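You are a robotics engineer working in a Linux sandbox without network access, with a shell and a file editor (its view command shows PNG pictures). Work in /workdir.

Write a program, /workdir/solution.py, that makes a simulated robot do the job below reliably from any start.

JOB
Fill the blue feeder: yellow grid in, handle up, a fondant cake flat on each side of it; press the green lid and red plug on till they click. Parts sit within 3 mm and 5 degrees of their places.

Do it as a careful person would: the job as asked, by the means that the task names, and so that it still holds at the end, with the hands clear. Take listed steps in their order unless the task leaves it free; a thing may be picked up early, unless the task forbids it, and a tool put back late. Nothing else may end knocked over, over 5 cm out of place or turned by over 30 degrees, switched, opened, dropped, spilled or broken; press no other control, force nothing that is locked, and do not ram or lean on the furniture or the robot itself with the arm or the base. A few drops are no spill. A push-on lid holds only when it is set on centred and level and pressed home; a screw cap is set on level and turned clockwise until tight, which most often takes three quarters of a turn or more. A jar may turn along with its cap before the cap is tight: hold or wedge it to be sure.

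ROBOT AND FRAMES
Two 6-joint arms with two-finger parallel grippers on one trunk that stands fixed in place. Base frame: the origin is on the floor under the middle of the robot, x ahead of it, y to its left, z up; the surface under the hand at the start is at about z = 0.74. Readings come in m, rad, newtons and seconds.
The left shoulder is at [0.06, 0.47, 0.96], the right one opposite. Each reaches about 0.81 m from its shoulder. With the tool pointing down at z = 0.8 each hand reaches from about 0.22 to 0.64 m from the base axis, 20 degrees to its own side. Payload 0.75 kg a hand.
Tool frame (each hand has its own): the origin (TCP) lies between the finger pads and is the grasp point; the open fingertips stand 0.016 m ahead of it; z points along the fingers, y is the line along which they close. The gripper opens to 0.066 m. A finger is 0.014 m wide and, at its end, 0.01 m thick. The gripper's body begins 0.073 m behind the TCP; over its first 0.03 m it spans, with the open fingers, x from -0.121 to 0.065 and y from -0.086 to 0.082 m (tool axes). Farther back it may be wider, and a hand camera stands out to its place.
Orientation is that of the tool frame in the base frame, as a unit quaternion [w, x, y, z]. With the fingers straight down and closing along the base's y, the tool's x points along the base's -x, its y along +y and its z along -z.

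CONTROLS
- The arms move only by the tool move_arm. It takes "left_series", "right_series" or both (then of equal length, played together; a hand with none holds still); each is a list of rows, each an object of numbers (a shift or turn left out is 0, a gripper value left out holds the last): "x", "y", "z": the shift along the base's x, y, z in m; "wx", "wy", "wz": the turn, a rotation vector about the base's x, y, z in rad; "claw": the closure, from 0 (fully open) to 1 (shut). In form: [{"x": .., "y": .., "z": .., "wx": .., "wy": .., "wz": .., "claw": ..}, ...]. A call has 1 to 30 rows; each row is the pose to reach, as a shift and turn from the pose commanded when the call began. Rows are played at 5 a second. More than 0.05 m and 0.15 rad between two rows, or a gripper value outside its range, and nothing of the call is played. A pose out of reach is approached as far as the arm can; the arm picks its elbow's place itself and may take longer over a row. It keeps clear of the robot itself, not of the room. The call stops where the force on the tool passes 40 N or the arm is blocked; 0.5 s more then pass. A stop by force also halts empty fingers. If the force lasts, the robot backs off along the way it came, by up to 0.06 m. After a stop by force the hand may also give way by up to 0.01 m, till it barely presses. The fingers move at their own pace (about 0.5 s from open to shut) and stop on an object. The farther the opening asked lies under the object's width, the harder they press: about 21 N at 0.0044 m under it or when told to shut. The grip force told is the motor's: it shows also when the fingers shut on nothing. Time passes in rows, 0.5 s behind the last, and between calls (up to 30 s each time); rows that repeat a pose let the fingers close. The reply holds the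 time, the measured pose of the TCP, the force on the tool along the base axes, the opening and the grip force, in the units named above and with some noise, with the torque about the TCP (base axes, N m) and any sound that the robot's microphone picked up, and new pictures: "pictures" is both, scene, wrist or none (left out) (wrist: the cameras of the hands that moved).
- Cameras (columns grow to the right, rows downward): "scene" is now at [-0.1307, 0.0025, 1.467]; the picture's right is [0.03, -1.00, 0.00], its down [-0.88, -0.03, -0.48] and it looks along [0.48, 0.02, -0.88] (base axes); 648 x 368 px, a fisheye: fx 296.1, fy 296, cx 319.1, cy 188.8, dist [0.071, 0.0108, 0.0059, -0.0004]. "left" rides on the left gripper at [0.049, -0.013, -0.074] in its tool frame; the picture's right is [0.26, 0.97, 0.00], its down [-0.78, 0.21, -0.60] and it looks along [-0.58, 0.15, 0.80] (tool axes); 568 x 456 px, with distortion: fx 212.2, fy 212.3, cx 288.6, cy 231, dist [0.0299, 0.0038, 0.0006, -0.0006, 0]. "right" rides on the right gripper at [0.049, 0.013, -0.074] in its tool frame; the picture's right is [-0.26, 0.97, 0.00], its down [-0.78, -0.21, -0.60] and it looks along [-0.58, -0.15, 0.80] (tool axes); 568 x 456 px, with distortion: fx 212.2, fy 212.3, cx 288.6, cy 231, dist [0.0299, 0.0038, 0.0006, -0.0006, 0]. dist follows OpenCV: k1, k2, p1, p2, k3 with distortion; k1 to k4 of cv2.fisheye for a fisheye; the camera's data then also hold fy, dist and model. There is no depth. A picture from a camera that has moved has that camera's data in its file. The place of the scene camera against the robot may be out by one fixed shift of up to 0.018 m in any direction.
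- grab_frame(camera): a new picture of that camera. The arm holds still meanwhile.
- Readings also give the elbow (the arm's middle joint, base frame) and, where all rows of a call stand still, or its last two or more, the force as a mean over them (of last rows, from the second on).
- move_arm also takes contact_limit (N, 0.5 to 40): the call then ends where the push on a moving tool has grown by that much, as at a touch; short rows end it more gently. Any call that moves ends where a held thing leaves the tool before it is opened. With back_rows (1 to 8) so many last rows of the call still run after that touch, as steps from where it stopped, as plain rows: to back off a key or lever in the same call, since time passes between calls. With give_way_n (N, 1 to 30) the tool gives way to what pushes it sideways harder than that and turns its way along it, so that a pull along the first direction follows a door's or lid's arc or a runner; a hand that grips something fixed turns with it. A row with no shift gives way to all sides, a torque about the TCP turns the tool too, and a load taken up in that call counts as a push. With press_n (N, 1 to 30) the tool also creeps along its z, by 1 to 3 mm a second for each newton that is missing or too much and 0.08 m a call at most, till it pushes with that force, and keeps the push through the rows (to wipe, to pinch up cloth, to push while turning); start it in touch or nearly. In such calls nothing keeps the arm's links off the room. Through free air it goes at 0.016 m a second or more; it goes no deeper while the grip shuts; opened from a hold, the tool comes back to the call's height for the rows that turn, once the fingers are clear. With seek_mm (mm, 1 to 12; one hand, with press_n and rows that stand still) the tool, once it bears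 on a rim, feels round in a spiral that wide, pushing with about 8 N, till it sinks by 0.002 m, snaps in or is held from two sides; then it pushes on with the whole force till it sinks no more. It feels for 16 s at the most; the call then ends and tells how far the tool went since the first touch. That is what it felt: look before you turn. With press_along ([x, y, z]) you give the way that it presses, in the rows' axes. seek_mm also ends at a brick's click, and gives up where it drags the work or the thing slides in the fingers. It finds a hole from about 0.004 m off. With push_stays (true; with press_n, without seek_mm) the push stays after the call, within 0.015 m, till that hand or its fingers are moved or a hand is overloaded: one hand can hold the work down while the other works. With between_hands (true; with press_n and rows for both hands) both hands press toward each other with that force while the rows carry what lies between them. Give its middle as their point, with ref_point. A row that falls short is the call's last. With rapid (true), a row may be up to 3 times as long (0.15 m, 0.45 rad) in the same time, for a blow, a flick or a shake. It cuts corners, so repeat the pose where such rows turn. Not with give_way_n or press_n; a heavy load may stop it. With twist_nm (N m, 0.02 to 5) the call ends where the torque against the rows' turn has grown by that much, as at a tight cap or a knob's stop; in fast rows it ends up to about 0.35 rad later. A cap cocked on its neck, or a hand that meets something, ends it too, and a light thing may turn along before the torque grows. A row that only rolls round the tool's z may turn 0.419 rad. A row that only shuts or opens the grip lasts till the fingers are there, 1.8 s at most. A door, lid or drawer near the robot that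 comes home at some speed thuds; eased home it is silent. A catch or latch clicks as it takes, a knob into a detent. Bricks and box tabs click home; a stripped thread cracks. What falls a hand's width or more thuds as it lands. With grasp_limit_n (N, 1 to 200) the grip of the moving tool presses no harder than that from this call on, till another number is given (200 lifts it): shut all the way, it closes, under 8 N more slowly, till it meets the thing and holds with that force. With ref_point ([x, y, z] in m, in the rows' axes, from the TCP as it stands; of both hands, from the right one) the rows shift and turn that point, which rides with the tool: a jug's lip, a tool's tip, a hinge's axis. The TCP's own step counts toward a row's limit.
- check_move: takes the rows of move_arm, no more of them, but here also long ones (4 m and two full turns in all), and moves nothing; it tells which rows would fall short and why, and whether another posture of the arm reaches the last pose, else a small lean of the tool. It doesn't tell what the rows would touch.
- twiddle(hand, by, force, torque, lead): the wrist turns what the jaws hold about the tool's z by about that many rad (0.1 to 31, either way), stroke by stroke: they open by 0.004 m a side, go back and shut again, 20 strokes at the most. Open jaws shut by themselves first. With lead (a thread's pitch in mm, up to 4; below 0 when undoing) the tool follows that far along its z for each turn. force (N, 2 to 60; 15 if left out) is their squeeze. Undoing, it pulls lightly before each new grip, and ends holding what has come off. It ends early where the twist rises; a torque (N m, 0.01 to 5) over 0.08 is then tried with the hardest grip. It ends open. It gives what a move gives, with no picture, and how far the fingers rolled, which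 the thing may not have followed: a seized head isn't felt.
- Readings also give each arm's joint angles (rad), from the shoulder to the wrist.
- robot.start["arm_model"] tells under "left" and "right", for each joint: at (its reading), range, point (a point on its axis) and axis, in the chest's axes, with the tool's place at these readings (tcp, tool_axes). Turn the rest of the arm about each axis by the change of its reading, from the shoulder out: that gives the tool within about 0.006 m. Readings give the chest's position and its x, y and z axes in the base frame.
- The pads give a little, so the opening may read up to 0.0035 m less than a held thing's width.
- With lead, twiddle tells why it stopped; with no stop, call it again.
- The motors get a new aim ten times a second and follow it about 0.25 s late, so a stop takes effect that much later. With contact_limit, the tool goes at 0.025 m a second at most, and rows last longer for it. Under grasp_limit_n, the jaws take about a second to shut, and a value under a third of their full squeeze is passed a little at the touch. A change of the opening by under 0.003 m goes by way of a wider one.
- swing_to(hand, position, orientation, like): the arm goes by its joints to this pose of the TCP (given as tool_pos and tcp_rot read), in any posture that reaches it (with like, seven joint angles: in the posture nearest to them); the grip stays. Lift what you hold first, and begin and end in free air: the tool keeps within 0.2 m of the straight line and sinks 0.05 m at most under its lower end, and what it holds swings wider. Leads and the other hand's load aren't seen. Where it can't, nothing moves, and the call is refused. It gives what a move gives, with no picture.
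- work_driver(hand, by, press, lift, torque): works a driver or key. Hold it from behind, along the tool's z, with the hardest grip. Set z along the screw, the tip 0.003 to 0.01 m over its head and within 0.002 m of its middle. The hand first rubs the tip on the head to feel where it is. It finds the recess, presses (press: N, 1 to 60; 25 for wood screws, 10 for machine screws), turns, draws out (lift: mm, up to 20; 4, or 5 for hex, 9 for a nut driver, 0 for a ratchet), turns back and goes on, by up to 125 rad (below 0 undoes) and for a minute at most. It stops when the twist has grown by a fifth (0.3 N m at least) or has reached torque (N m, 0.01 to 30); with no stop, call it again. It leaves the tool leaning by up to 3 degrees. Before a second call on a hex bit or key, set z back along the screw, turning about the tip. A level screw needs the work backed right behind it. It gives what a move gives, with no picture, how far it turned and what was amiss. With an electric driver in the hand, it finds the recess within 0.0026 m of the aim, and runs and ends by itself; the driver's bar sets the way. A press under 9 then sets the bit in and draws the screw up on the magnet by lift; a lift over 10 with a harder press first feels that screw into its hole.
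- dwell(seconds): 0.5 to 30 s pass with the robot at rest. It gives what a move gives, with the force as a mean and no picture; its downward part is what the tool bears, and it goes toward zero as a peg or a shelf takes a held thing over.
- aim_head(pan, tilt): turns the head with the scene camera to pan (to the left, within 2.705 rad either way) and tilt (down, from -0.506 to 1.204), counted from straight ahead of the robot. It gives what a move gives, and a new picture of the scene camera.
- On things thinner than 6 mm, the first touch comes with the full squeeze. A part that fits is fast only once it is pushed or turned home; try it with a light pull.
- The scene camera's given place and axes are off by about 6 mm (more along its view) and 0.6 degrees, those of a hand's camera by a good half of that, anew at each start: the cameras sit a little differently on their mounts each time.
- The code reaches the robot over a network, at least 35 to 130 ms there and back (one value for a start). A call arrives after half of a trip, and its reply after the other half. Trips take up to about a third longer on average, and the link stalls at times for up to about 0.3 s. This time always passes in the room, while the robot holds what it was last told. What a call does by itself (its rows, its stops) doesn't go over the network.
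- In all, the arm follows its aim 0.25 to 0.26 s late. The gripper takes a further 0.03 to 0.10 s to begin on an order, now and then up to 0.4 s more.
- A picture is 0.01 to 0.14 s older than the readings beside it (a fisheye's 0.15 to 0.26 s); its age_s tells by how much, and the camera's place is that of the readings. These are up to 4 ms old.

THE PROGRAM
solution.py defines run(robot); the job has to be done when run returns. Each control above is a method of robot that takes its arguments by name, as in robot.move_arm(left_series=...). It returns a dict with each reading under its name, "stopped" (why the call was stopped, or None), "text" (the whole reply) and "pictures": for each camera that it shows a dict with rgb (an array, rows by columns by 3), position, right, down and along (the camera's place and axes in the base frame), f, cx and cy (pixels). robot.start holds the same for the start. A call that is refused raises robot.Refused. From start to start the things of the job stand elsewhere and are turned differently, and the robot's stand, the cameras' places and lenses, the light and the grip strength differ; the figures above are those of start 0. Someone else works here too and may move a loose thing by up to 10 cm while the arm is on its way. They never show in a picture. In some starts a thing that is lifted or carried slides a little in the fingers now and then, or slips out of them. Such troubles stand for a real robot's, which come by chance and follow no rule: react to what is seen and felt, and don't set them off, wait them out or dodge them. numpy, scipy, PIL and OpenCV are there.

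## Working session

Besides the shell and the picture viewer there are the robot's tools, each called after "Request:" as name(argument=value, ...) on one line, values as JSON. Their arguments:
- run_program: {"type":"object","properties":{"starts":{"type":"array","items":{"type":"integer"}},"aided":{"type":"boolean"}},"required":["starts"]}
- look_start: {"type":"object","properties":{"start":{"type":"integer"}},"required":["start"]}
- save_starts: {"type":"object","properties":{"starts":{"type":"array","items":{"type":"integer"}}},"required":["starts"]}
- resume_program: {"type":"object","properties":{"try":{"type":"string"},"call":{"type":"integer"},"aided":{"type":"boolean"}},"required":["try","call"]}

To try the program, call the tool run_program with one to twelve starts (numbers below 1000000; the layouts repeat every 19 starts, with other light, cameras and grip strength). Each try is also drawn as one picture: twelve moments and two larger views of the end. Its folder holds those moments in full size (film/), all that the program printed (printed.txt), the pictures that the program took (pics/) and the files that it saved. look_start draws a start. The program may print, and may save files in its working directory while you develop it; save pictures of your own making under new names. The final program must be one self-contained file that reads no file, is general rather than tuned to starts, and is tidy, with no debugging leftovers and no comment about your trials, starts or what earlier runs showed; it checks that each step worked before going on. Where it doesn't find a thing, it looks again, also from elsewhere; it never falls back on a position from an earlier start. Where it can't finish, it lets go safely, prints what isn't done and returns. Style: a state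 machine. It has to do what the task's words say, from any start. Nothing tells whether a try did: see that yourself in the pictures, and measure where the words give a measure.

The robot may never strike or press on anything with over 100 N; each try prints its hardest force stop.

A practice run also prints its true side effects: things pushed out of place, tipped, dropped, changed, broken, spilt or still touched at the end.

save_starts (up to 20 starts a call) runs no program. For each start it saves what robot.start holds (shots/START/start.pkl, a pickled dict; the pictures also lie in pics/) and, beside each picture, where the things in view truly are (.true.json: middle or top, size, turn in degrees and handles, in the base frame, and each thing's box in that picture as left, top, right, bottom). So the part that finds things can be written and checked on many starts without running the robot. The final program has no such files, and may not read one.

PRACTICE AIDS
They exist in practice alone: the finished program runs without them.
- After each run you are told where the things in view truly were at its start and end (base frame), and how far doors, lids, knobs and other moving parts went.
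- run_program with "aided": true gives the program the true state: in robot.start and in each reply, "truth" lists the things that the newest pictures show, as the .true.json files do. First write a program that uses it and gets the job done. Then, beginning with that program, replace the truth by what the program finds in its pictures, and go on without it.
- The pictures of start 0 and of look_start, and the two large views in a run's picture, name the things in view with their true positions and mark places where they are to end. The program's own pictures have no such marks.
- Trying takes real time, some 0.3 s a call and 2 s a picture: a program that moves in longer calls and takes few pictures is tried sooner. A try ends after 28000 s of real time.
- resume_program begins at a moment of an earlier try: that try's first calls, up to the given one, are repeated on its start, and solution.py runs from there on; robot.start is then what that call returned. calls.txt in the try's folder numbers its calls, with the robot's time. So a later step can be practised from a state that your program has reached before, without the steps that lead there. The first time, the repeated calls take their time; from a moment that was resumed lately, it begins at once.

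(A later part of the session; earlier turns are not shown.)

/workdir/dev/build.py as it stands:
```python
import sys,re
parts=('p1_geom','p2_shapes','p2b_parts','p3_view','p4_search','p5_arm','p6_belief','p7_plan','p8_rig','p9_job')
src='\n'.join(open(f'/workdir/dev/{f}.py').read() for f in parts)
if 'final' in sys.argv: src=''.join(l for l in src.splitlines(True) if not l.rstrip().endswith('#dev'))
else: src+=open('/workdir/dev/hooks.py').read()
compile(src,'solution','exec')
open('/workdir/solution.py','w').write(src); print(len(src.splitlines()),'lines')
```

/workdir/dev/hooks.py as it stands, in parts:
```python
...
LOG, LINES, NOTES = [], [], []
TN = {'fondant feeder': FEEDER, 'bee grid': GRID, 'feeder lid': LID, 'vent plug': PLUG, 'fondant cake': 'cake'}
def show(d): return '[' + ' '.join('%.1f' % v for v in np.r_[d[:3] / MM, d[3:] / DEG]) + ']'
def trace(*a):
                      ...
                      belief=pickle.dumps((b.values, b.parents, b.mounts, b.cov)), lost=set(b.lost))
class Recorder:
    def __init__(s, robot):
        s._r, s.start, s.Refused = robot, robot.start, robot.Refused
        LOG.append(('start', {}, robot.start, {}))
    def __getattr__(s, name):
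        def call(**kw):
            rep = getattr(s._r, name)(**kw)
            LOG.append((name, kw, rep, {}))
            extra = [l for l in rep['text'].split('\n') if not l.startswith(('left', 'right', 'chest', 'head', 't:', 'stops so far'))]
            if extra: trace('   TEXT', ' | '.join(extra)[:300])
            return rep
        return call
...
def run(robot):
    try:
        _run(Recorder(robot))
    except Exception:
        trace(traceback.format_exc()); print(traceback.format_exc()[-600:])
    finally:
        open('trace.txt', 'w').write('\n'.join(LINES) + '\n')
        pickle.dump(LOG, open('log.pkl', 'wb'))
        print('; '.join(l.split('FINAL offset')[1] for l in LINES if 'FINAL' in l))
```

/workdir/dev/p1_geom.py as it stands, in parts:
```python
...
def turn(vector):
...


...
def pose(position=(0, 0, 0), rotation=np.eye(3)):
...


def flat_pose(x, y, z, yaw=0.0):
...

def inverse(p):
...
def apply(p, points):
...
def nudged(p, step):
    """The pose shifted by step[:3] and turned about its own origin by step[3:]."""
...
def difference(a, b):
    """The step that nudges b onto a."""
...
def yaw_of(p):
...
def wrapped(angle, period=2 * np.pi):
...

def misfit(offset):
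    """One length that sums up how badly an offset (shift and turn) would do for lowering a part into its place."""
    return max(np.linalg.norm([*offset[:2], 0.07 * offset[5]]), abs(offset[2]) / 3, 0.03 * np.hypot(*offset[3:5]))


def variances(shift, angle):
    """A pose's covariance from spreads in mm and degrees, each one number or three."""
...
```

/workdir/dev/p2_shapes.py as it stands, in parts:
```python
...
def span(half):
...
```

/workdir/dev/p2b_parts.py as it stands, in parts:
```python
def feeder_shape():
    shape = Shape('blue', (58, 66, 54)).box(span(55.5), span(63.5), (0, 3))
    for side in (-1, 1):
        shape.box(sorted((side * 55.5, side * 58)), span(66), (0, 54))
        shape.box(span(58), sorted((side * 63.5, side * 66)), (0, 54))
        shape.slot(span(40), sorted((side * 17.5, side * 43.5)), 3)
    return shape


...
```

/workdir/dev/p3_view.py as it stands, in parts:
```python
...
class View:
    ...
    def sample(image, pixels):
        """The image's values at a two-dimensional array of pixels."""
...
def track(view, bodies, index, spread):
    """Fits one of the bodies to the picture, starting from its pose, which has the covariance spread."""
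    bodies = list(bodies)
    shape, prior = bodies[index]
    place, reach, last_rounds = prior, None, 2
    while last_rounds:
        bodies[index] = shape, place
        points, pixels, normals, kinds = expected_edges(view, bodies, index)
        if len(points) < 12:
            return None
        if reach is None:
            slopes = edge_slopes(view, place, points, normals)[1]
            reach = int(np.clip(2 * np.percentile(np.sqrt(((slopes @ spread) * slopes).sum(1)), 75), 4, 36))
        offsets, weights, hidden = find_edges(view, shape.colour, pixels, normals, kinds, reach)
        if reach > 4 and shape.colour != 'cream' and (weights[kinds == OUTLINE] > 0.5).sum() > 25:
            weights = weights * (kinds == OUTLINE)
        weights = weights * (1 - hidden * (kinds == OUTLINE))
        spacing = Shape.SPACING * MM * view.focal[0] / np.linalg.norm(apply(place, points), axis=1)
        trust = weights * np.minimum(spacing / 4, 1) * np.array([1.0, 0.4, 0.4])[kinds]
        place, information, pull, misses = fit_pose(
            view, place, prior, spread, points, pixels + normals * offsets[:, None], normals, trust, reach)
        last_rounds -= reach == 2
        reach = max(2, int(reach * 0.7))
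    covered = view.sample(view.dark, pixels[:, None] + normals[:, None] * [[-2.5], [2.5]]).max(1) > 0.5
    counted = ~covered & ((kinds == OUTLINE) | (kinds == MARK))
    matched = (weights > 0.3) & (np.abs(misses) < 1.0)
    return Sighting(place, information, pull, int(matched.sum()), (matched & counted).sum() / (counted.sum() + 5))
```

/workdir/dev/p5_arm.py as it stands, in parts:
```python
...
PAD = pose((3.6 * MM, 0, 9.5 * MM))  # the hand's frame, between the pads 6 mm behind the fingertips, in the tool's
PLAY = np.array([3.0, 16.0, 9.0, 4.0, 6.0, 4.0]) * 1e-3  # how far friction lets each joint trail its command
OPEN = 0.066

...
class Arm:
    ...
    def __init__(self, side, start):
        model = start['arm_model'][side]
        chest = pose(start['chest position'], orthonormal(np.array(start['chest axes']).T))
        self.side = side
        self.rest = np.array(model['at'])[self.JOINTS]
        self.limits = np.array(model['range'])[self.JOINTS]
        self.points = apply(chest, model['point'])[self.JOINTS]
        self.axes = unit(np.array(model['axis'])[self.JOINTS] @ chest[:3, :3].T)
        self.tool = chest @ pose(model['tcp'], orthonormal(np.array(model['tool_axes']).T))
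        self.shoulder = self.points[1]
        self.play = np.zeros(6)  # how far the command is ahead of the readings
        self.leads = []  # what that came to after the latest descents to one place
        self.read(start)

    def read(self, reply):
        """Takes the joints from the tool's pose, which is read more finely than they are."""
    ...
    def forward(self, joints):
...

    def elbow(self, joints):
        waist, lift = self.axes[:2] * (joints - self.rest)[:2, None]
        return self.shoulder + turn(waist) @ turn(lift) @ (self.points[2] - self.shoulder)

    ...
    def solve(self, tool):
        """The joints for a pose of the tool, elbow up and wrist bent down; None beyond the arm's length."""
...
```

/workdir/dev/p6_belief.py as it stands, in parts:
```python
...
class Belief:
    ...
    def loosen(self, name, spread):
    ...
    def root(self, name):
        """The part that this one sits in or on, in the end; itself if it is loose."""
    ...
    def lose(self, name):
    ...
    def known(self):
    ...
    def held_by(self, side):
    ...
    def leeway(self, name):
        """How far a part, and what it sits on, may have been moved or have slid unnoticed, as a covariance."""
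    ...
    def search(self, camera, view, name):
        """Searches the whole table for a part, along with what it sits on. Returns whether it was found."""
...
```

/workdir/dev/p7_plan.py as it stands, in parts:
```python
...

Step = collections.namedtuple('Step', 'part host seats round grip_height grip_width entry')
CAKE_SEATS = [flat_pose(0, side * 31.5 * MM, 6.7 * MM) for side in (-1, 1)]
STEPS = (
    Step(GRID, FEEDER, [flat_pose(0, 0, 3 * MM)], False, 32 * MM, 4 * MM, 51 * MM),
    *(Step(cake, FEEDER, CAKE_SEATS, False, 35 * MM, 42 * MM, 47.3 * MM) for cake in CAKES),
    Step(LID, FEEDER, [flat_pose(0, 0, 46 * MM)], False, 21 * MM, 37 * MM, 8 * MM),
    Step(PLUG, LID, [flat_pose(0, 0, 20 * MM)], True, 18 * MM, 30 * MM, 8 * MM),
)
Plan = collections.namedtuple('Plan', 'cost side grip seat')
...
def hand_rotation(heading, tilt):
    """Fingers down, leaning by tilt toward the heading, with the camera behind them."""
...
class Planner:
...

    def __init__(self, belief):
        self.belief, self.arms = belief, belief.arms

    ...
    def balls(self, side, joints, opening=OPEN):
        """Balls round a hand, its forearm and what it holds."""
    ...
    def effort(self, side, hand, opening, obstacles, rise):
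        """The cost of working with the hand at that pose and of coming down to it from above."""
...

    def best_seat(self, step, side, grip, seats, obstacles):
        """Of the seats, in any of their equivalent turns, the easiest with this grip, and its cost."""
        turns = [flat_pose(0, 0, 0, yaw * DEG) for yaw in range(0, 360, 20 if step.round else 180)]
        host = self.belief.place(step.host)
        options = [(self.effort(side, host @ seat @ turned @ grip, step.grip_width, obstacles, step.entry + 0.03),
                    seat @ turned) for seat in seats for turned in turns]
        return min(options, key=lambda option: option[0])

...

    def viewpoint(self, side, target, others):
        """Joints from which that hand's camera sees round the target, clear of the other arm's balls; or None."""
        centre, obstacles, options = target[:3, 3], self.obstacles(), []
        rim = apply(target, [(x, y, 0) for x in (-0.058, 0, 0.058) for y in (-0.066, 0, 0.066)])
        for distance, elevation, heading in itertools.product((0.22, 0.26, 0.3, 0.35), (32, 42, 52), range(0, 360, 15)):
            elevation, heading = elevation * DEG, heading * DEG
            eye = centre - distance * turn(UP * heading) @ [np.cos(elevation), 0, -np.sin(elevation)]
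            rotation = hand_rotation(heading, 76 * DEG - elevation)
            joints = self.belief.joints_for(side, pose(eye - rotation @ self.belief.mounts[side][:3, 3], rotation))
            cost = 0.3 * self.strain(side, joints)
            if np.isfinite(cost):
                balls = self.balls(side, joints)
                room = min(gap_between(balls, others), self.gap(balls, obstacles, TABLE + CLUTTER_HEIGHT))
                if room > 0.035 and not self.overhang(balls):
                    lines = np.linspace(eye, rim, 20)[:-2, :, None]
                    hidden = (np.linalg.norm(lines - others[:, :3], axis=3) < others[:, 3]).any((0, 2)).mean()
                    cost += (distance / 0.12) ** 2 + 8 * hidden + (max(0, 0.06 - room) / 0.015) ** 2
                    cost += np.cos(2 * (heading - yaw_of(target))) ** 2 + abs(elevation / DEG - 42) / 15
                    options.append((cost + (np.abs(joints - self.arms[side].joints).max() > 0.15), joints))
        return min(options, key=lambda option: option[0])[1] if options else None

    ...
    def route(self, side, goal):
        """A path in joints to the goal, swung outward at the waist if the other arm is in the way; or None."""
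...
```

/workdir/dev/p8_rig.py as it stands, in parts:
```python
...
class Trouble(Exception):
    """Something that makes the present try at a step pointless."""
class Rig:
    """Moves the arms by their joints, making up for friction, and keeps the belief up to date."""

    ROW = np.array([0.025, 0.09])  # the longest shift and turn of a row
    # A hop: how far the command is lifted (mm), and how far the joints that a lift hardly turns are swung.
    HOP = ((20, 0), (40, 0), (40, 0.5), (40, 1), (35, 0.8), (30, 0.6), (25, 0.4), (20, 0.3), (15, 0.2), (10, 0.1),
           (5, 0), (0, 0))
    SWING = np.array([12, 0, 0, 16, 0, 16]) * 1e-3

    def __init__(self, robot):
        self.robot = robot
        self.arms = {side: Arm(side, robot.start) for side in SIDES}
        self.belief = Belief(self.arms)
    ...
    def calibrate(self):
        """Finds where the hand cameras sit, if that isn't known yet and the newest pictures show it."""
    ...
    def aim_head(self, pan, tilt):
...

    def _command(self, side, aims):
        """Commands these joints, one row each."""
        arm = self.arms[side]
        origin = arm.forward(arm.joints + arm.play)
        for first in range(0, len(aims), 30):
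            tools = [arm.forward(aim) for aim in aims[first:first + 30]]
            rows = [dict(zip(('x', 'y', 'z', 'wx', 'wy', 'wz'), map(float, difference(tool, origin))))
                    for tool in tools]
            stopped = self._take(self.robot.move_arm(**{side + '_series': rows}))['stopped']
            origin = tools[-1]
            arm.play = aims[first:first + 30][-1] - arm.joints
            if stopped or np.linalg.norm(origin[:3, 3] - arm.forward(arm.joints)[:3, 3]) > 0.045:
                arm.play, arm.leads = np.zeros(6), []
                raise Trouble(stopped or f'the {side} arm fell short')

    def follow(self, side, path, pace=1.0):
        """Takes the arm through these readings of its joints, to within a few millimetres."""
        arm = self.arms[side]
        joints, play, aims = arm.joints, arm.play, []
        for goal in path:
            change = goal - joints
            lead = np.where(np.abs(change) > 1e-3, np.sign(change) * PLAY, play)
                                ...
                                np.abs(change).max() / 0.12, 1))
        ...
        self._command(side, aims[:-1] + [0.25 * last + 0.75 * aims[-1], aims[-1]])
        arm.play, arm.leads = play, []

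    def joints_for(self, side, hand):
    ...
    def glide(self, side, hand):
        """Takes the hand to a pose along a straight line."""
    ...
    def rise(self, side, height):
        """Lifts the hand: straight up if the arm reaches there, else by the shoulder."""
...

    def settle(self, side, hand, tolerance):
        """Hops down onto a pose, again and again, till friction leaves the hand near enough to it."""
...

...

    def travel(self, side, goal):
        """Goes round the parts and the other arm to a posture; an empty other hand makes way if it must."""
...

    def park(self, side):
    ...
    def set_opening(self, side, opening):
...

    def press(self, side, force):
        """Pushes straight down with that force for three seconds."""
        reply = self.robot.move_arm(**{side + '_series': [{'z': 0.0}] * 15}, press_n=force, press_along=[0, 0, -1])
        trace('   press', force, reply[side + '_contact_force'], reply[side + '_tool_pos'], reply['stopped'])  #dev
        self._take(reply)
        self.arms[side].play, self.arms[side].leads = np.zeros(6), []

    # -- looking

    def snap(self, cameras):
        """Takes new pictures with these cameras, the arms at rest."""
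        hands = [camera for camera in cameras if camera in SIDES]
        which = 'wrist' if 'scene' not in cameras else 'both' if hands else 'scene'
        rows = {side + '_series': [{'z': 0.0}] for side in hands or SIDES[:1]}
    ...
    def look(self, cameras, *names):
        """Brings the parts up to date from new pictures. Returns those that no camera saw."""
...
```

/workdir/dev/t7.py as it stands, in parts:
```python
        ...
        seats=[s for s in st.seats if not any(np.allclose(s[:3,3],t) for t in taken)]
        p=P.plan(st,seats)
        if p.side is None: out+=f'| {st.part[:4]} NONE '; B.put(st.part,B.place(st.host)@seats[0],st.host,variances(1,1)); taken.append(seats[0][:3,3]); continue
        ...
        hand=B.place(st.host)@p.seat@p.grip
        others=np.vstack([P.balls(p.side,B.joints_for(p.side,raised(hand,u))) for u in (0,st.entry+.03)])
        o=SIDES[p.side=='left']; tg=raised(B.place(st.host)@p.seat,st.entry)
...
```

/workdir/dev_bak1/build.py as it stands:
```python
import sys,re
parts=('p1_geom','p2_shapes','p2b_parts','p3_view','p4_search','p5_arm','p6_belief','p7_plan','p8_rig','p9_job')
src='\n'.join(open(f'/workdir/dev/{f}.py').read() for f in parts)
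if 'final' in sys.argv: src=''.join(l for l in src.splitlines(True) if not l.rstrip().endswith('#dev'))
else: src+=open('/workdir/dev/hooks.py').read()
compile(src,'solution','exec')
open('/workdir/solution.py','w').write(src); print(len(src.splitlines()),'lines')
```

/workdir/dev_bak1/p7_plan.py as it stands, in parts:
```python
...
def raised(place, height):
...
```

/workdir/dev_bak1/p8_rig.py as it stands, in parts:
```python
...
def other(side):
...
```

View /workdir/my/a.png

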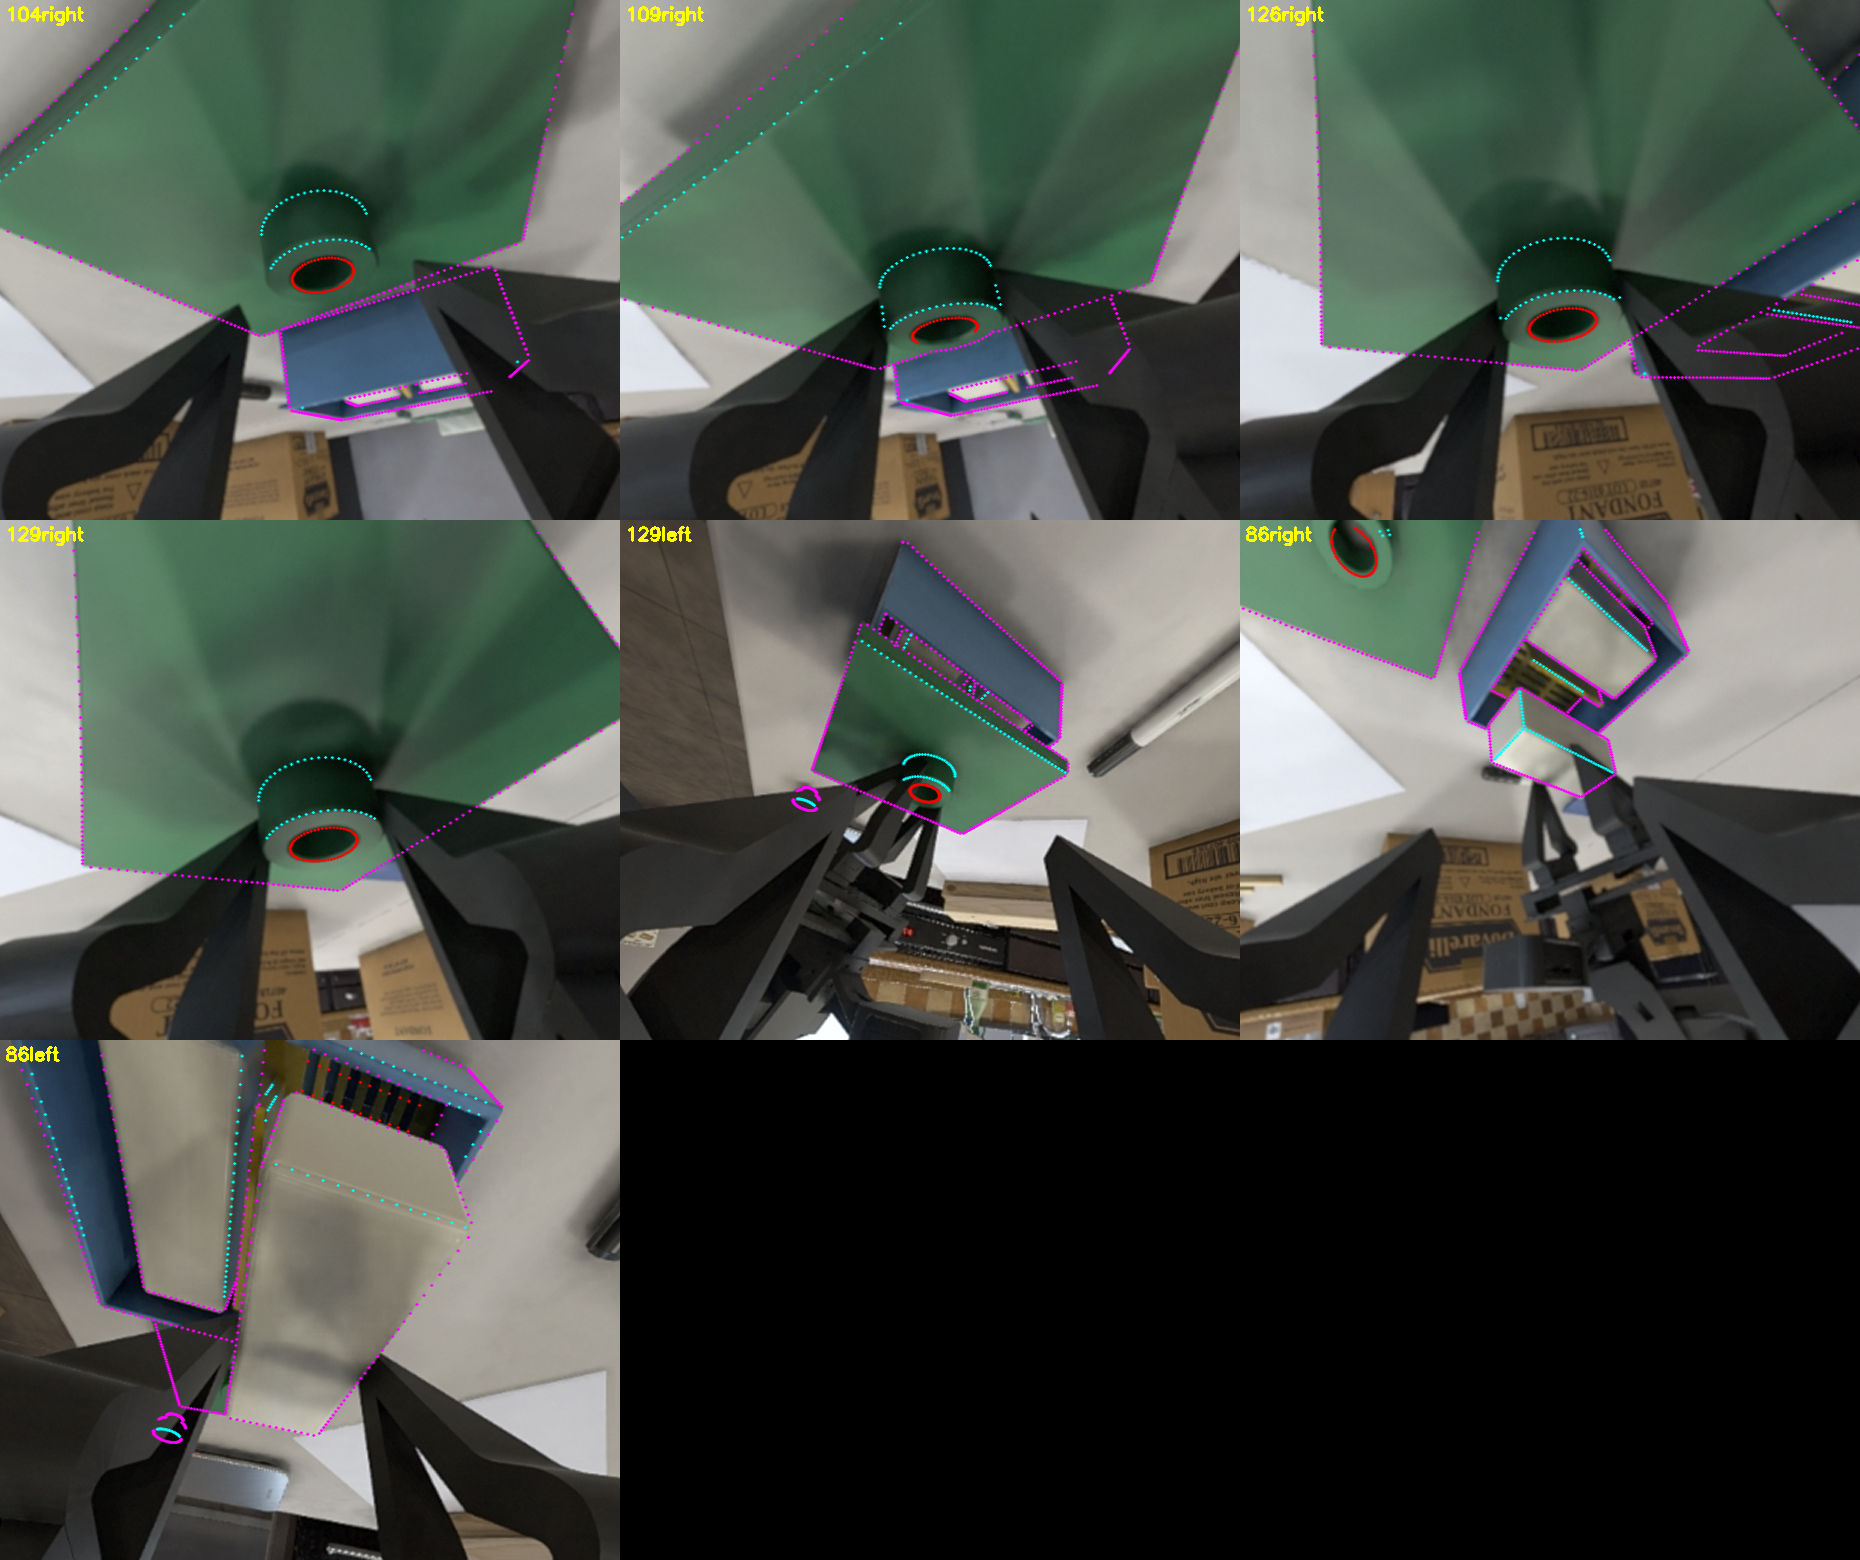

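```bash
cd /workdir; cp -r dev dev_bak2; python3 - <<'EOF'
import re
def sub(f,a,b,n=1):
    s=open(f'dev/{f}.py').read(); assert s.count(a)>=1,(f,a); open(f'dev/{f}.py','w').write(s.replace(a,b) if n==0 else s.replace(a,b,n))
sub('p1_geom','''def misfit(offset):
    """One length that sums up how badly an offset (shift and turn) would do for lowering a part into its place."""
    return max(np.linalg.norm([*offset[:2], 0.07 * offset[5]]), abs(offset[2]) / 3, 0.03 * np.hypot(*offset[3:5]))
''','''def sideways(offset):
    """How far an offset (shift and turn) takes the edges of a part sideways."""
    return np.linalg.norm([*offset[:2], 0.05 * offset[5]])


def leaning(offset):
    return np.hypot(*offset[3:5])
''')
sub('p2b_parts',"span(63.5), (0, 3))","span(63.5), (0, 4))")
sub('p2b_parts',"side * 43.5)), 3)","side * 43.5)), 4)")
sub('p3_view','''    counted = ~covered''','''    covered |= view.sample(view.maps['black'], (pixels - 2.5 * normals)[:, None])[:, 0] > 0.5
    counted = ~covered''')
sub('p5_arm','''OPEN = 0.066''','''STIFFNESS = np.array([150.0, 110.0, 190.0, 40.0, 100.0, 10.0])  # N m a rad
OPEN = 0.066''')
sub('p5_arm','''        self.leads = []  # what that came to after the latest descents to one place
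''','''        self.ways = np.zeros(6)  # which way each joint was last driven
''')
sub('p5_arm','''    def elbow(self, joints):''','''    def slopes(self, place):
        """How a pose that rides on the hand shifts and turns with each joint, one column a joint."""
        mount = inverse(self.forward(self.joints)) @ place
        return np.array([difference(self.forward(self.joints + step) @ mount, place) / 1e-5
                         for step in np.eye(6) * 1e-5]).T

    def elbow(self, joints):''')
sub('p7_plan',"'part host seats round grip_height grip_width entry')","'part host seats round grip_height grip_width entry drop')")
sub('p7_plan','''[flat_pose(0, 0, 3 * MM)], False, 32 * MM, 4 * MM, 51 * MM),''','''[flat_pose(0, 0, 4 * MM)], False, 32 * MM, 4 * MM, 50 * MM, 0),''')
sub('p7_plan',"42 * MM, 47.3 * MM)","42 * MM, 47.3 * MM, 22 * MM)")
sub('p7_plan',"37 * MM, 8 * MM)","37 * MM, 8 * MM, 0)")
sub('p7_plan',"30 * MM, 8 * MM)","30 * MM, 8 * MM, 0)")
s=open('dev/p7_plan.py').read()
a=s.index('    def best_seat'); b=s.index('    def viewpoint')
s=s[:a]+'''    def pick_cost(self, step, side, grip, obstacles):
        tilt = np.arcsin(grip[2, 0])
        hand = self.belief.place(step.part) @ grip
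        return (tilt / (14 * DEG)) ** 2 + self.effort(side, hand, step.grip_width + 0.016, obstacles, 0.06)

    def seat_cost(self, step, side, grip, seat, obstacles):
        hand = raised(self.belief.place(step.host) @ seat @ grip, step.drop)
        return self.effort(side, hand, step.grip_width, obstacles, step.entry + 0.03 - step.drop)

    def cost(self, step, plan):
        obstacles = self.obstacles([step.part])
        return (self.pick_cost(step, plan.side, plan.grip, obstacles)
                + self.seat_cost(step, plan.side, plan.grip, plan.seat, obstacles))

    def best_turn(self, step, side, grip, seat, obstacles):
        """Of the seat's equivalent turns, the easiest with this grip. Returns its cost and the turned seat."""
        seats = [seat @ flat_pose(0, 0, 0, yaw * DEG) for yaw in range(0, 360, 20 if step.round else 180)]
        return min(((self.seat_cost(step, side, grip, seat, obstacles), seat) for seat in seats),
                   key=lambda option: option[0])

    def plan(self, step, seat):
        """The easiest way to take a part to a seat with one grip; its side is None if there is none."""
        obstacles = self.obstacles([step.part])
        headings = range(0, 360, 15 if step.part in (LID, PLUG) else 180)
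        best = Plan(np.inf, None, None, None)
        for tilt, side in itertools.product((0, 10, -10, *range(15, 60, 5), -20), SIDES):
            grips = [pose(UP * step.grip_height, hand_rotation(heading * DEG, tilt * DEG)) for heading in headings]
            picks = [self.pick_cost(step, side, grip, obstacles) for grip in grips if (tilt / 14) ** 2 < best.cost]
            for index in np.argsort(picks)[:1 if step.round else None]:
                if picks[index] < best.cost:
                    cost, turned = self.best_turn(step, side, grips[index], seat, obstacles)
                    if picks[index] + cost < best.cost:
                        best = Plan(picks[index] + cost, side, grips[index], turned)
        return best

'''+s[b:]
open('dev/p7_plan.py','w').write(s)

s=open('dev/p8_rig.py').read()
a=s.index("    # A hop:"); b=s.index("    def __init__")
s=s[:a]+"\n"+s[b:]
s=s.replace('''    def _command(self, side, aims):''','''    def _command(self, side, aims, slack=0.045):''').replace("> 0.045:","> slack:")
s=s.replace("arm.play, arm.leads = np.zeros(6), []\n                raise","arm.play, arm.ways = arm.play * (not stopped), np.zeros(6)\n                raise")
s=s.replace("arm.play, arm.leads = play, []","arm.play, arm.ways = play, np.sign(play)")
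a=s.index("    def settle"); b=s.index("    def travel")
s=s[:a]+'''    def steer(self, side, name, goal, tolerance):
        """Lowers a hand, or the part that it holds, onto a pose in short steps, till it is there or bears on something.

        The wrist makes up for the way the shoulder and the elbow stick and slip.
        """
        arm, commanded = self.arms[side], self.belief.place(name)[2, 3]
        steps = []  #dev
        for _ in range(30):
            here = self.belief.place(name)
            miss = difference(goal, here)
            steps.append(f'{sideways(miss) / MM:.1f}/{-miss[2] / MM:.0f}')  #dev
            down = min(-miss[2], 4 * MM) * (-miss[2] > 1.5 * MM and sideways(miss) < 2.5 * tolerance)
            if (not down and sideways(miss) < tolerance) or commanded < here[2, 3] - 18 * MM:
                break
            change = self.joints_for(side, raised(self.belief.place(side), -down)) - arm.joints
            change[3:] += 0.9 * np.linalg.solve(arm.slopes(here)[[0, 1, 5], 3:], miss[[0, 1, 5]])
            ways = np.sign(change) * (np.abs(change) > 1e-3)
            kick, arm.ways = 0.7 * PLAY * (ways - arm.ways), ways
            self._command(side, [arm.joints + arm.play + change + kick])
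            commanded -= down
        trace('   steer', *steps, show(difference(self.belief.place(name), goal)))  #dev

    def bring(self, side, name, goal, tolerance):
        """Brings a hand, or the part that it holds, to a pose from above."""
        for _ in range(2):
            miss = difference(goal, self.belief.place(name))
            if sideways(miss) > 3 * MM or leaning(miss) > 1.8 * DEG or miss[2] > 2.5 * MM:
                height = np.clip(-miss[2] - 10 * MM, 9 * MM, None)
                self.glide(side, raised(goal, height) @ inverse(self.belief.place(name)) @ self.belief.place(side))
        self.steer(side, name, goal, tolerance)

'''+s[b:]
a=s.index("    def press"); b=s.index("    # -- looking")
s=s[:a]+'''    def press(self, side, force):
        """Pushes straight down by commanding the joints as far ahead as that force bends them, and eases off again."""
        arm = self.arms[side]
        resting = arm.joints + arm.play
        bend = -force * arm.slopes(self.belief.place(side))[2] / STIFFNESS
        shares = np.linspace(0, 1, 9)
        self._command(side, [resting + bend * share for share in (*shares[1:], 1, 1, 1)], slack=np.inf)
        trace('   press', force, LOG[-1][2][side + '_contact_force'], LOG[-1][2][side + '_tool_pos'], show(difference(arm.forward(arm.joints), arm.forward(resting))))  #dev
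        self._command(side, list(np.linspace(resting + bend, arm.joints, 7)[1:]), slack=np.inf)
        arm.ways = np.zeros(6)
        trace('   eased', LOG[-1][2][side + '_contact_force'], LOG[-1][2][side + '_tool_pos'])  #dev

'''+s[b:]
open('dev/p8_rig.py','w').write(s)
EOF
cat > dev/p9_job.py <<'EOF'

# ------------------------------------------------------------------ the job

HEAD_AIMS = ((0.05, 0.95), (0.5, 0.85), (-0.4, 0.85))
RIM = 54 * MM
PRESSES = {LID: (20, 26, 32), PLUG: (10, 16, 24)}
TRIES_PER_STEP, TRIES_PER_GRIP, MOST_STATES = 10, 4, 400


class Job:
    """The state machine. Each state is a method that returns the next state, or None at the end."""

    def __init__(self, robot):
        self.rig, self.refusal = Rig(robot), robot.Refused
        self.belief, self.planner = self.rig.belief, self.rig.planner
        self.todo, self.seats, self.flaws = list(STEPS), {}, []
        self.step = self.plan = self.origin = None
        self.holding = self.released = self.inspected = False
        self.eyes = []
        self.setbacks = self.setbacks_in_grip = self.clicks_before = 0

    def run(self):
        state = self.survey
        for count in itertools.count():
            trace('==', state.__name__, self.step.part if self.step else '')  #dev
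            try:
                state = self.give_up() if count == MOST_STATES else state()
            except (Trouble, self.refusal) as trouble:
                print(f'{state.__name__}: {trouble}')
                trace('TROUBLE', trouble)  #dev
                self.setbacks += 1
                self.setbacks_in_grip += 1
                state = self.recover if self.setbacks < TRIES_PER_STEP else self.give_up
            if state is None:
                break
        undone = self.flaws + [f'the {step.part} is not in its place' for step in self.todo]
        print('Not done: ' + '; '.join(undone) if undone else 'The feeder is filled and shut.')

    # -- where things are and should be

    @property
    def side(self):
        return self.plan.side

    @property
    def clicked(self):
        return self.step.part in PRESSES and self.rig.clicks > self.clicks_before

    def free_seats(self, step):
        return [seat for seat in step.seats
                if not any(np.allclose(seat[:3, 3], taken[:3, 3]) for taken in self.seats.values())]

    def grip_pose(self, height=0.0):
        return raised(self.belief.place(self.step.part) @ self.plan.grip, height)

    def seat_pose(self, height=0.0):
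        return raised(self.belief.place(self.step.host) @ self.plan.seat, height)

    def hand_for(self, place):
        """The pose of the hand at which the held part has that pose."""
        return place @ inverse(self.belief.values[self.step.part])

    def offset(self, height=0.0):
        """The shift and turn of the part from that far above its seat, in its host's axes."""
        in_host = inverse(self.belief.place(self.step.host)) @ self.belief.place(self.step.part)
        offset = difference(in_host, raised(self.plan.seat, height))
        offset[5] *= not self.step.round
        return offset

    def fingertips_over_rim(self):
        hand = inverse(self.belief.place(FEEDER)) @ self.belief.place(self.side)
        return apply(hand, FINGERTIPS)[:, 2].min() - RIM

    def grip_holds(self):
        opening, width = self.rig.arms[self.side].opening, self.step.grip_width
        return max(1.0 * MM, width - 4.5 * MM) < opening < width + 3 * MM

    # -- looking

    def watch(self, cameras, *names):
        """Looks at parts that have to be in sight for the step to go on."""
        if self.holding and not self.grip_holds():
            raise Trouble(f'the {self.step.part} has left the fingers')
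        unseen = self.rig.look(cameras, *names)
        for name in unseen:
            if self.belief.parents[name] not in SIDES:
                self.belief.lose(name)
        if unseen:
            raise Trouble(f'the {unseen[0]} isn\'t where it was')

    def watch_seat(self):
        self.watch(self.eyes, self.step.part, self.step.host)
        trace('   offset', show(self.offset()), 'in hand', show(difference(self.belief.values[self.step.part], inverse(self.plan.grip))), true_offset(self))  #dev

    def lookouts(self):
        """Takes pictures from ever more places, and yields the cameras that took them."""
        rig = self.rig
        rig.snap([*SIDES, 'scene'])
        yield from (*SIDES, 'scene')
        free = [side for side in SIDES if not self.belief.held_by(side)]
        for side in sorted(SIDES, key=free.__contains__, reverse=True):
            rig.park(side)
        for aim in (*HEAD_AIMS, HEAD_AIMS[0]):
            rig.aim_head(*aim)
            yield 'scene'
        for side in free:
            sign = 1 if side == 'left' else -1
            for x, y in ((0.3, 0.4), (0.5, 0.4), (0.48, 0.15), (0.3, 0.15)):
                heading = np.arctan2(y - 0.47, x) * sign
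                rig.travel(side, rig.joints_for(side, pose((x, y * sign, 0.9), hand_rotation(heading, 0))))
                rig.snap([side])
                yield side
            rig.park(side)

    def find(self, *names):
        """Searches for those of the parts whose places aren't known."""
        missing, cameras = [name for name in names if name not in self.belief.known()], self.lookouts()
        while missing:
            camera = next(cameras, None)
            if camera is None:
                raise Trouble(f'the {missing[0]} is nowhere to be seen')
            missing = [name for name in missing if not self.belief.search(camera, self.rig.views[camera], name)]
            trace('   searched', camera, 'missing', missing)  #dev

    def post(self, side, target, keep_clear):
        """Sets an empty hand where its camera sees the target. Returns whether there is such a place."""
        viewpoint = self.planner.viewpoint(side, target, keep_clear)
        path = None if viewpoint is None else self.planner.route(side, viewpoint)
        if path is None:
            self.rig.park(side)
            return False
        self.rig.set_opening(side, OPEN)
        if np.abs(viewpoint - self.rig.arms[side].joints).max() > 0.03:
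            self.rig.follow(side, path)
        return True

    def post_observer(self):
        """Has the free hand look on while the part goes into its seat."""
        rig, side, step = self.rig, self.side, self.step
        postures = [rig.joints_for(side, self.hand_for(self.seat_pose(up))) for up in (step.drop, step.entry + 0.03)]
        holder = np.vstack([self.planner.balls(side, joints) for joints in (*postures, rig.arms[side].joints)])
        posted = self.post(other(side), self.seat_pose(step.entry), holder)
        self.eyes = [side, other(side), 'scene'] if posted else [side, 'scene']

    # -- moving the held part

    def over_seat(self, height):
        """The pose to steer the held part to, that far above its seat. A round part keeps its turn."""
        goal = self.seat_pose(height)
        spin = difference(self.belief.place(self.step.part), goal)[5] * self.step.round
        return goal @ flat_pose(0, 0, 0, spin)

    def bring_over_seat(self, height, tolerance):
        self.rig.bring(self.side, self.step.part, self.over_seat(height), tolerance)
        self.watch_seat()

    def touched(self):
        """Allows for the part and its host having shifted each other."""
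        self.belief.loosen(self.belief.root(self.step.host), variances((1.5, 1.5, 0), (0, 0, 1)))
        self.belief.loosen(self.step.part, variances(0.5, 1))

    # -- states

    def survey(self):
        """Takes the hands out of the head camera's sight and finds the parts."""
        for side in SIDES:
            self.rig.park(side)
        if self.rig.calibrated != set(SIDES):
            self.rig.snap(SIDES)
            self.rig.calibrate()
        self.rig.aim_head(*HEAD_AIMS[0])
        for name in SHAPES:
            self.belief.search('scene', self.rig.views['scene'], name)
        trace('known', self.belief.known())  #dev
        return self.choose

    def choose(self):
        """Picks the next step, and the hand, grip and seat for it. The cakes go in either order."""
        if not self.todo:
            return self.finish
        steps = [step for step in self.todo if step.seats is self.todo[0].seats]
        self.find(steps[0].host, *(step.part for step in steps))
        ways = [[(self.planner.plan(step, seat), step) for step, seat in zip(steps, seats)]
                for seats in itertools.permutations(self.free_seats(steps[0]))]
        way = min(ways, key=lambda way: sum(min(plan.cost, 1e3) for plan, _ in way))
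        plan, self.step = min(way, key=lambda entry: entry[0].cost)
        if plan.side is None:
            print(f'choose: no hand can take the {self.step.part} to its place')
            return self.give_up if self.inspected else self.inspect
        self.plan = plan
        trace('plan', self.step.part, self.side, round(self.plan.cost, 1), 'tilt', round(-np.arcsin(self.plan.grip[2, 0]) / DEG))  #dev
        return self.approach

    def inspect(self):
        """Looks from nearby at a part that seems out of reach, and at its host."""
        self.inspected = True
        for name in (self.step.part, self.step.host):
            place = self.belief.place(name)
            side = SIDES[int(place[1, 3] < 0)]
            self.rig.park(other(side))
            if self.post(side, place, self.planner.balls(other(side), self.rig.arms[other(side)].joints)):
                self.watch([side, 'scene'], name)
        return self.choose

    def approach(self):
        """Goes above the part, and makes sure that it is still there and that the plan still holds."""
        rig, side, planned = self.rig, self.side, self.grip_pose()
        rig.set_opening(side, self.step.grip_width + 0.02)
        rig.travel(side, rig.joints_for(side, self.grip_pose(0.06)))
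        self.watch([side], self.step.part)
        moved = sideways(difference(self.grip_pose(), planned)) > 0.03
        return self.choose if moved or self.planner.cost(self.step, self.plan) > self.plan.cost + 5 else self.reach

    def reach(self):
        """Brings the open fingers down on either side of the part."""
        rig, side, part = self.rig, self.side, self.step.part
        hover = SHAPES[part].height - self.step.grip_height + 16 * MM
        for _ in range(4):
            rig.glide(side, self.grip_pose(hover))
            self.watch([side], part)
            if sideways(difference(self.belief.place(side), self.grip_pose())) < 6 * MM:
                rig.bring(side, side, self.grip_pose(), 1.2 * MM)
                self.watch([side], part)
                miss = difference(self.belief.place(side), self.grip_pose())
                trace('   grip error', show(miss))  #dev
                if sideways(miss) < 3 * MM and -3.5 * MM < miss[2] < 2.5 * MM:
                    return self.grasp
                rig.rise(side, hover)
        raise Trouble(f'the fingers won\'t come to the {part}')

    def grasp(self):
        """Shuts the fingers, which centre the part between them, and lifts it."""
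        rig, side, part = self.rig, self.side, self.step.part
        self.origin, planned = self.belief.place(part), inverse(self.plan.grip)
        rig.set_opening(side, 0)
        trace('   width', rig.arms[side].opening)  #dev
        if not self.grip_holds():
            raise Trouble(f'the fingers missed the {part}')
        shift = difference(inverse(self.belief.place(side)) @ self.origin, planned) * [1, 0, 1, 0, 1, 0]
        spread = variances((1.5, 0.5, 1.5), (1, 2, 2.5 if part == LID else 0.7))
        self.belief.put(part, self.belief.place(side) @ nudged(planned, shift), side, spread)
        self.holding, self.setbacks_in_grip, self.clicks_before = True, 0, rig.clicks
        rig.rise(side, 0.03)
        self.watch([side], part)
        trace('   in hand', show(difference(self.belief.values[part], planned)))  #dev
        return self.carry

    def carry(self):
        """Takes the part above its seat, with the other hand looking on."""
        rig, side, step = self.rig, self.side, self.step
        self.find(step.host)
        grip = inverse(self.belief.values[step.part])
        cost, seat = self.planner.best_turn(step, side, grip, self.plan.seat, self.planner.obstacles())
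        if np.isfinite(cost):
            self.plan = self.plan._replace(seat=seat)
        elif self.setbacks_in_grip:
            return self.set_down
        self.post_observer()
        self.watch(self.eyes, step.host)
        before = rig.arms[other(side)].joints
        rig.travel(side, rig.joints_for(side, self.hand_for(self.seat_pose(step.entry + 0.03))))
        if np.abs(rig.arms[other(side)].joints - before).max() > 0.1:
            self.post_observer()
        self.belief.loosen(step.part, variances(0.3, (0.3, 1.5, 0.3)))
        self.watch_seat()
        return self.carry if sideways(self.offset()) > 0.025 else self.align

    def align(self):
        """Brings the part right above the rim that it has to pass."""
        cake = self.step.part in CAKES
        tolerance = (1.5 if cake else 0.6) * MM
        for attempt in range(6):
            self.bring_over_seat(self.step.entry + 7 * MM, tolerance)
            offset = self.offset()
            if sideways(offset) < tolerance * (1.4 + 0.2 * attempt) and leaning(offset) < 2 * DEG:
                return self.lower_cake if cake else self.lower
        raise Trouble(f'the {self.step.part} won\'t line up with its place')

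    def lower(self):
        """Lowers the part past the rim and, unless it has caught there, all the way."""
        rig, step = self.rig, self.step
        past_rim = max(step.entry - 10 * MM, 0)
        rig.steer(self.side, step.part, self.over_seat(past_rim), 0.7 * MM)
        self.make_sure_not_caught(past_rim)
        if step.part in PRESSES:
            return self.press
        rig.glide(self.side, self.hand_for(self.seat_pose(-3 * MM)))
        self.make_sure_not_caught(0)
        return self.release

    def make_sure_not_caught(self, height):
        self.touched()
        self.watch_seat()
        offset = self.offset(height)
        if offset[2] > 5.5 * MM or sideways(offset) > 3 * MM or leaning(offset) > 3.5 * DEG:
            raise Trouble(f'the {self.step.part} has caught on the {self.step.host}')

    def lower_cake(self):
        """The fingers don't fit in beside a cake, so it is lowered till their tips are just above the rim."""
        for attempt in range(8):
            self.bring_over_seat(self.offset()[2] - self.fingertips_over_rim() + 4 * MM, 0.5 * MM)
            trace('   tips', round(self.fingertips_over_rim() / MM, 1))  #dev
            if sideways(self.offset()) < (0.7 + 0.1 * attempt) * MM and 1.3 * MM < self.fingertips_over_rim() < 7 * MM:
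                return self.release
        raise Trouble(f'the {self.step.part} won\'t come down on its place')

    def press(self):
        """Presses ever harder till the part clicks."""
        for force in PRESSES[self.step.part]:
            if not self.clicked:
                self.rig.press(self.side, force)
                self.touched()
        if not self.clicked:
            raise Trouble(f'the {self.step.part} didn\'t click')
        return self.release

    def release(self):
        """Opens the fingers and takes the hand up."""
        rig, side, step = self.rig, self.side, self.step
        rest = nudged(self.plan.seat, self.offset() * [1, 1, 0, 0, 0, 1] * (step.part in CAKES))
        self.holding, self.released = False, True
        self.belief.put(step.part, self.belief.place(step.host) @ rest, step.host, variances((1.5, 1.5, 1), (1, 1, 2)))
        self.belief.loosen(self.belief.root(step.host), variances((3, 3, 0), (0, 0, 2)))
        rig.set_opening(side, step.grip_width + 0.016)
        rig.rise(side, 0.07 - step.drop)
        return self.check

    def check(self):
        """Measures how the part has come to rest. A grid that isn't down is taken up again."""
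        rig, step = self.rig, self.step
        unseen = step.part in rig.look(self.eyes, step.host, step.part)
        if unseen:
            rig.park(self.side)
            unseen = step.part in rig.look([other(self.side), 'scene'], step.host, step.part)
        offset = self.offset()
        trace('FINAL offset', step.part, show(offset), true_offset(self))  #dev
        in_place = np.linalg.norm(offset[:3]) < 3 * MM and np.linalg.norm(offset[3:]) < 5 * DEG
        self.released = False
        if step.part == GRID and (unseen or not in_place):
            raise Trouble('the grid doesn\'t lie on the feeder\'s floor')
        if not self.clicked and (unseen or not in_place):
            self.flaws.append(f'the {step.part} ' + ('doesn\'t show in its place' if unseen else 'lies off its place'))
        self.seats[step.part] = self.plan.seat
        self.todo.remove(step)
        self.setbacks, self.inspected = 0, False
        return self.choose

    def recover(self):
        """Gets the hand clear after a setback, and goes on from whatever it still holds."""
        if self.plan is None:
            return self.choose
        rig, side, part = self.rig, self.side, self.step.part
        if self.holding and self.clicked:
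            return self.release
        if self.holding and not self.grip_holds():
            self.holding = False
            self.belief.put(part, self.belief.place(part), None, variances(20, 20))
            self.belief.lose(part)
        if not self.holding and rig.arms[side].opening < self.step.grip_width + 2 * MM:
            rig.set_opening(side, self.step.grip_width + 0.012)
        underside = self.belief.place(part if self.holding else side)[2, 3]
        if underside < TABLE + 0.1:
            rig.rise(side, TABLE + 0.11 - underside)
        if not self.holding:
            return self.check if self.released else self.choose
        self.belief.cov += self.belief.leeway(part)
        self.watch([side], part)
        return self.carry if self.setbacks_in_grip < TRIES_PER_GRIP else self.set_down

    def set_down(self):
        """Puts the held part back where it came from."""
        rig, side, part = self.rig, self.side, self.step.part
        rig.travel(side, rig.joints_for(side, self.hand_for(raised(self.origin, 0.04))))
        rig.bring(side, part, raised(self.origin, -2 * MM), 2 * MM)
        rig.set_opening(side, self.step.grip_width + 0.02)
        self.holding = False
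        self.belief.put(part, self.origin, None, variances((4, 4, 0.1), (0.1, 0.1, 4)))
        rig.rise(side, 0.06)
        return self.choose

    def give_up(self):
        """Lets go safely."""
        try:
            if self.holding and self.clicked:
                self.release()
            elif self.holding and self.grip_holds():
                self.set_down()
            self.finish()
        except (Trouble, self.refusal) as trouble:
            print(f'give_up: {trouble}')

    def finish(self):
        for side in sorted(SIDES, key=lambda side: self.plan is not None and side != self.side):
            self.rig.park(side)


def run(robot):
    Job(robot).run()
EOF
python3 - <<'EOF'
def sub(f,a,b):
    s=open(f'/workdir/dev/{f}.py').read(); assert a in s,(f,a); open(f'/workdir/dev/{f}.py','w').write(s.replace(a,b,1))
sub('p5_arm','PLAY = np','FINGERTIPS = np.array([(-7, 0, 6), (7, 0, 6)]) * MM  # the corners of a fingertip, in the hand\'s frame\nPLAY = np')
sub('hooks','class Recorder:','''def true_offset(job):
    T = LOG[-1][2].get('truth')
    if not T: return ''
    hosts = [t for t in T if TN.get(t['name']) == job.step.host]
    parts = [t for t in T if TN.get(t['name'], '-') in job.step.part]
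    if not hosts or not parts: return ''
    h, mine = hosts[0], job.belief.place(job.step.host)
    yaw = yaw_of(mine) + wrapped(h['yaw'] * DEG - yaw_of(mine), np.pi) if job.step.host == FEEDER else yaw_of(mine)
    offs = [turn(-UP * yaw) @ (np.array(p['centre']) - h['centre']) - job.plan.seat[:3, 3] * [1, 1, 0] for p in parts]
    k = int(np.argmin([np.hypot(*o[:2]) for o in offs]))
    return 'TRUE %.1f %.1f z%.0f yaw%.0f feeder %s' % (*offs[k][:2] / MM, parts[k]['centre'][2] * 1e3, wrapped(parts[k]['yaw'] * DEG - yaw, np.pi) / DEG, [round(c * 1e3) for c in h['centre']])
class Recorder:''')
sub('hooks','''            rep = getattr''','''            if LOG[-1][2]['t'] > 1100: raise RuntimeError('dev time cap')
            rep = getattr''')
sub('hooks',"        print('; '","        print('t', LOG[-1][2]['t'], '; '")
sub('t7',"p=P.plan(st,seats)","p=min((P.plan(st,s) for s in seats),key=lambda p:p.cost)")
sub('t7',"for u in (0,st.entry","for u in (st.drop,st.entry")
EOF
python3 dev/build.py; python3 dev/t7.py 15 2 8 18 3
```

```text
1637 lines
15: | grid r c14 t20 v0.22/42/120 | firs l c4 t20 v0.22/42/-60 | seco l c21 t-50 v0.22/32/-60 | lid r c0 t0 v0.26/32/135 | plug r c0 t0 v0.26/32/165  2.5s
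2: | grid l c19 t-30 v0.26/42/-150 | firs l c4 t20 v0.22/42/-135 | seco l c15 t-40 v0.26/42/-135 | lid r c5 t-25 v0.26/42/120 | plug r c5 t-30 v0.26/42/120  2.6s
8: | grid l c11 t20 v0.22/42/-135 | firs l c15 t-20 v0.26/32/-150 | seco l c18 t-30 v0.26/32/-165 | lid r c11 t-40 v0.22/32/105 | plug r c10 t-35 v0.26/42/90  2.6s
18: | grid l c15 t20 v0.22/42/-135 | firs l c3 t20 v0.22/42/-135 | seco l c14 t-40 v0.26/42/-135 | lid r c13 t-40 v0.22/32/120 | plug r c9 t-35 v0.26/42/90  2.7s
3: | grid l c18 t-30 v0.26/32/-45 | firs l c5 t-30 v0.26/32/-60 | seco l c11 t-40 v0.26/42/-135 | lid r c0 t0 v0.26/32/150 | plug r c0 t0 v0.26/32/105  2.3s
```

Request:
run_program(starts=[22], aided=true)

```text
start 22: the program ran to its end; ended at 438 s after 316 calls; force stops 0; side effects: none; picture: runs/016_start22/film.png
truly, at the start (base frame, m): fondant feeder middle [0.383, -0.11, 0.767], turned -90.0 degrees; bee grid middle [0.432, 0.067, 0.762], turned 0.0 degrees; fondant cake middle [0.394, 0.173, 0.759], turned 2.0 degrees; fondant cake middle [0.4, 0.311, 0.759], turned -171.0 degrees; feeder lid middle [0.382, -0.25, 0.754], turned -93.0 degrees; vent plug middle [0.46, -0.363, 0.751], turned -169.0 degrees; kitchen scale middle [0.39, -0.485, 0.749], turned -90.0 degrees; marker pen middle [0.58, -0.02, 0.749], turned -82.0 degrees; kitchen scale tare button middle [0.314, -0.54, 0.759], slid to -0.0 (shut 0.0, open 0.002)
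truly, at the end (base frame, m): fondant feeder middle [0.382, -0.108, 0.767], turned -90.0 degrees; feeder lid middle [0.382, -0.108, 0.8], turned -89.0 degrees; vent plug middle [0.382, -0.108, 0.817], turned -137.0 degrees; kitchen scale tare button middle [0.314, -0.54, 0.759], slid to -0.0 (shut 0.0, open 0.002); kitchen scale middle [0.39, -0.485, 0.749], turned -90.0 degrees; wire bow middle [0.598, 0.55, 0.75], turned -90.0 degrees; bottom wax paper sheet middle [0.662, -0.347, 0.74]; middle wax paper sheet middle [0.663, -0.345, 0.741]
truly, parts that move: kitchen scale tare button slides from 0 (shut) to 2 (open) mm: -0 at the start, -0 to -0 on the way, -0 at the end; opened carton front flap turns from 0 (shut) to 150 (open) degrees: -0 at the start, -0 to -0 on the way, -0 at the end; opened carton left flap turns from 0 (shut) to 150 (open) degrees: -0 at the start, -0 to -0 on the way, -0 at the end
The feeder is filled and shut.
t 438.5  grid [0.6 -0.4 0.4 0.0 -0.0 0.3] TRUE 0.0 0.0 z767 yaw0 feeder [381, -108, 767];  first cake [1.4 -0.2 0.1 -0.3 0.0 0.4] TRUE 1.0 0.5 z766 yaw0 feeder [381, -108, 767];  second cake [-1.2 -0.2 0.8 0.7 0.7 0.1] TRUE -1.0 0.5 z766 yaw0 feeder [381, -108, 767];  lid [0.4 -0.4 0.4 0.8 -0.3 -0.1] TRUE 0.0 0.0 z800 yaw1 feeder [382, -107, 767];  plug [-0.1 -0.1 -0.8 0.1 -0.0 -0.0] TRUE 0.0 0.0 z817 yaw-49 feeder [382, -108, 800]
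```

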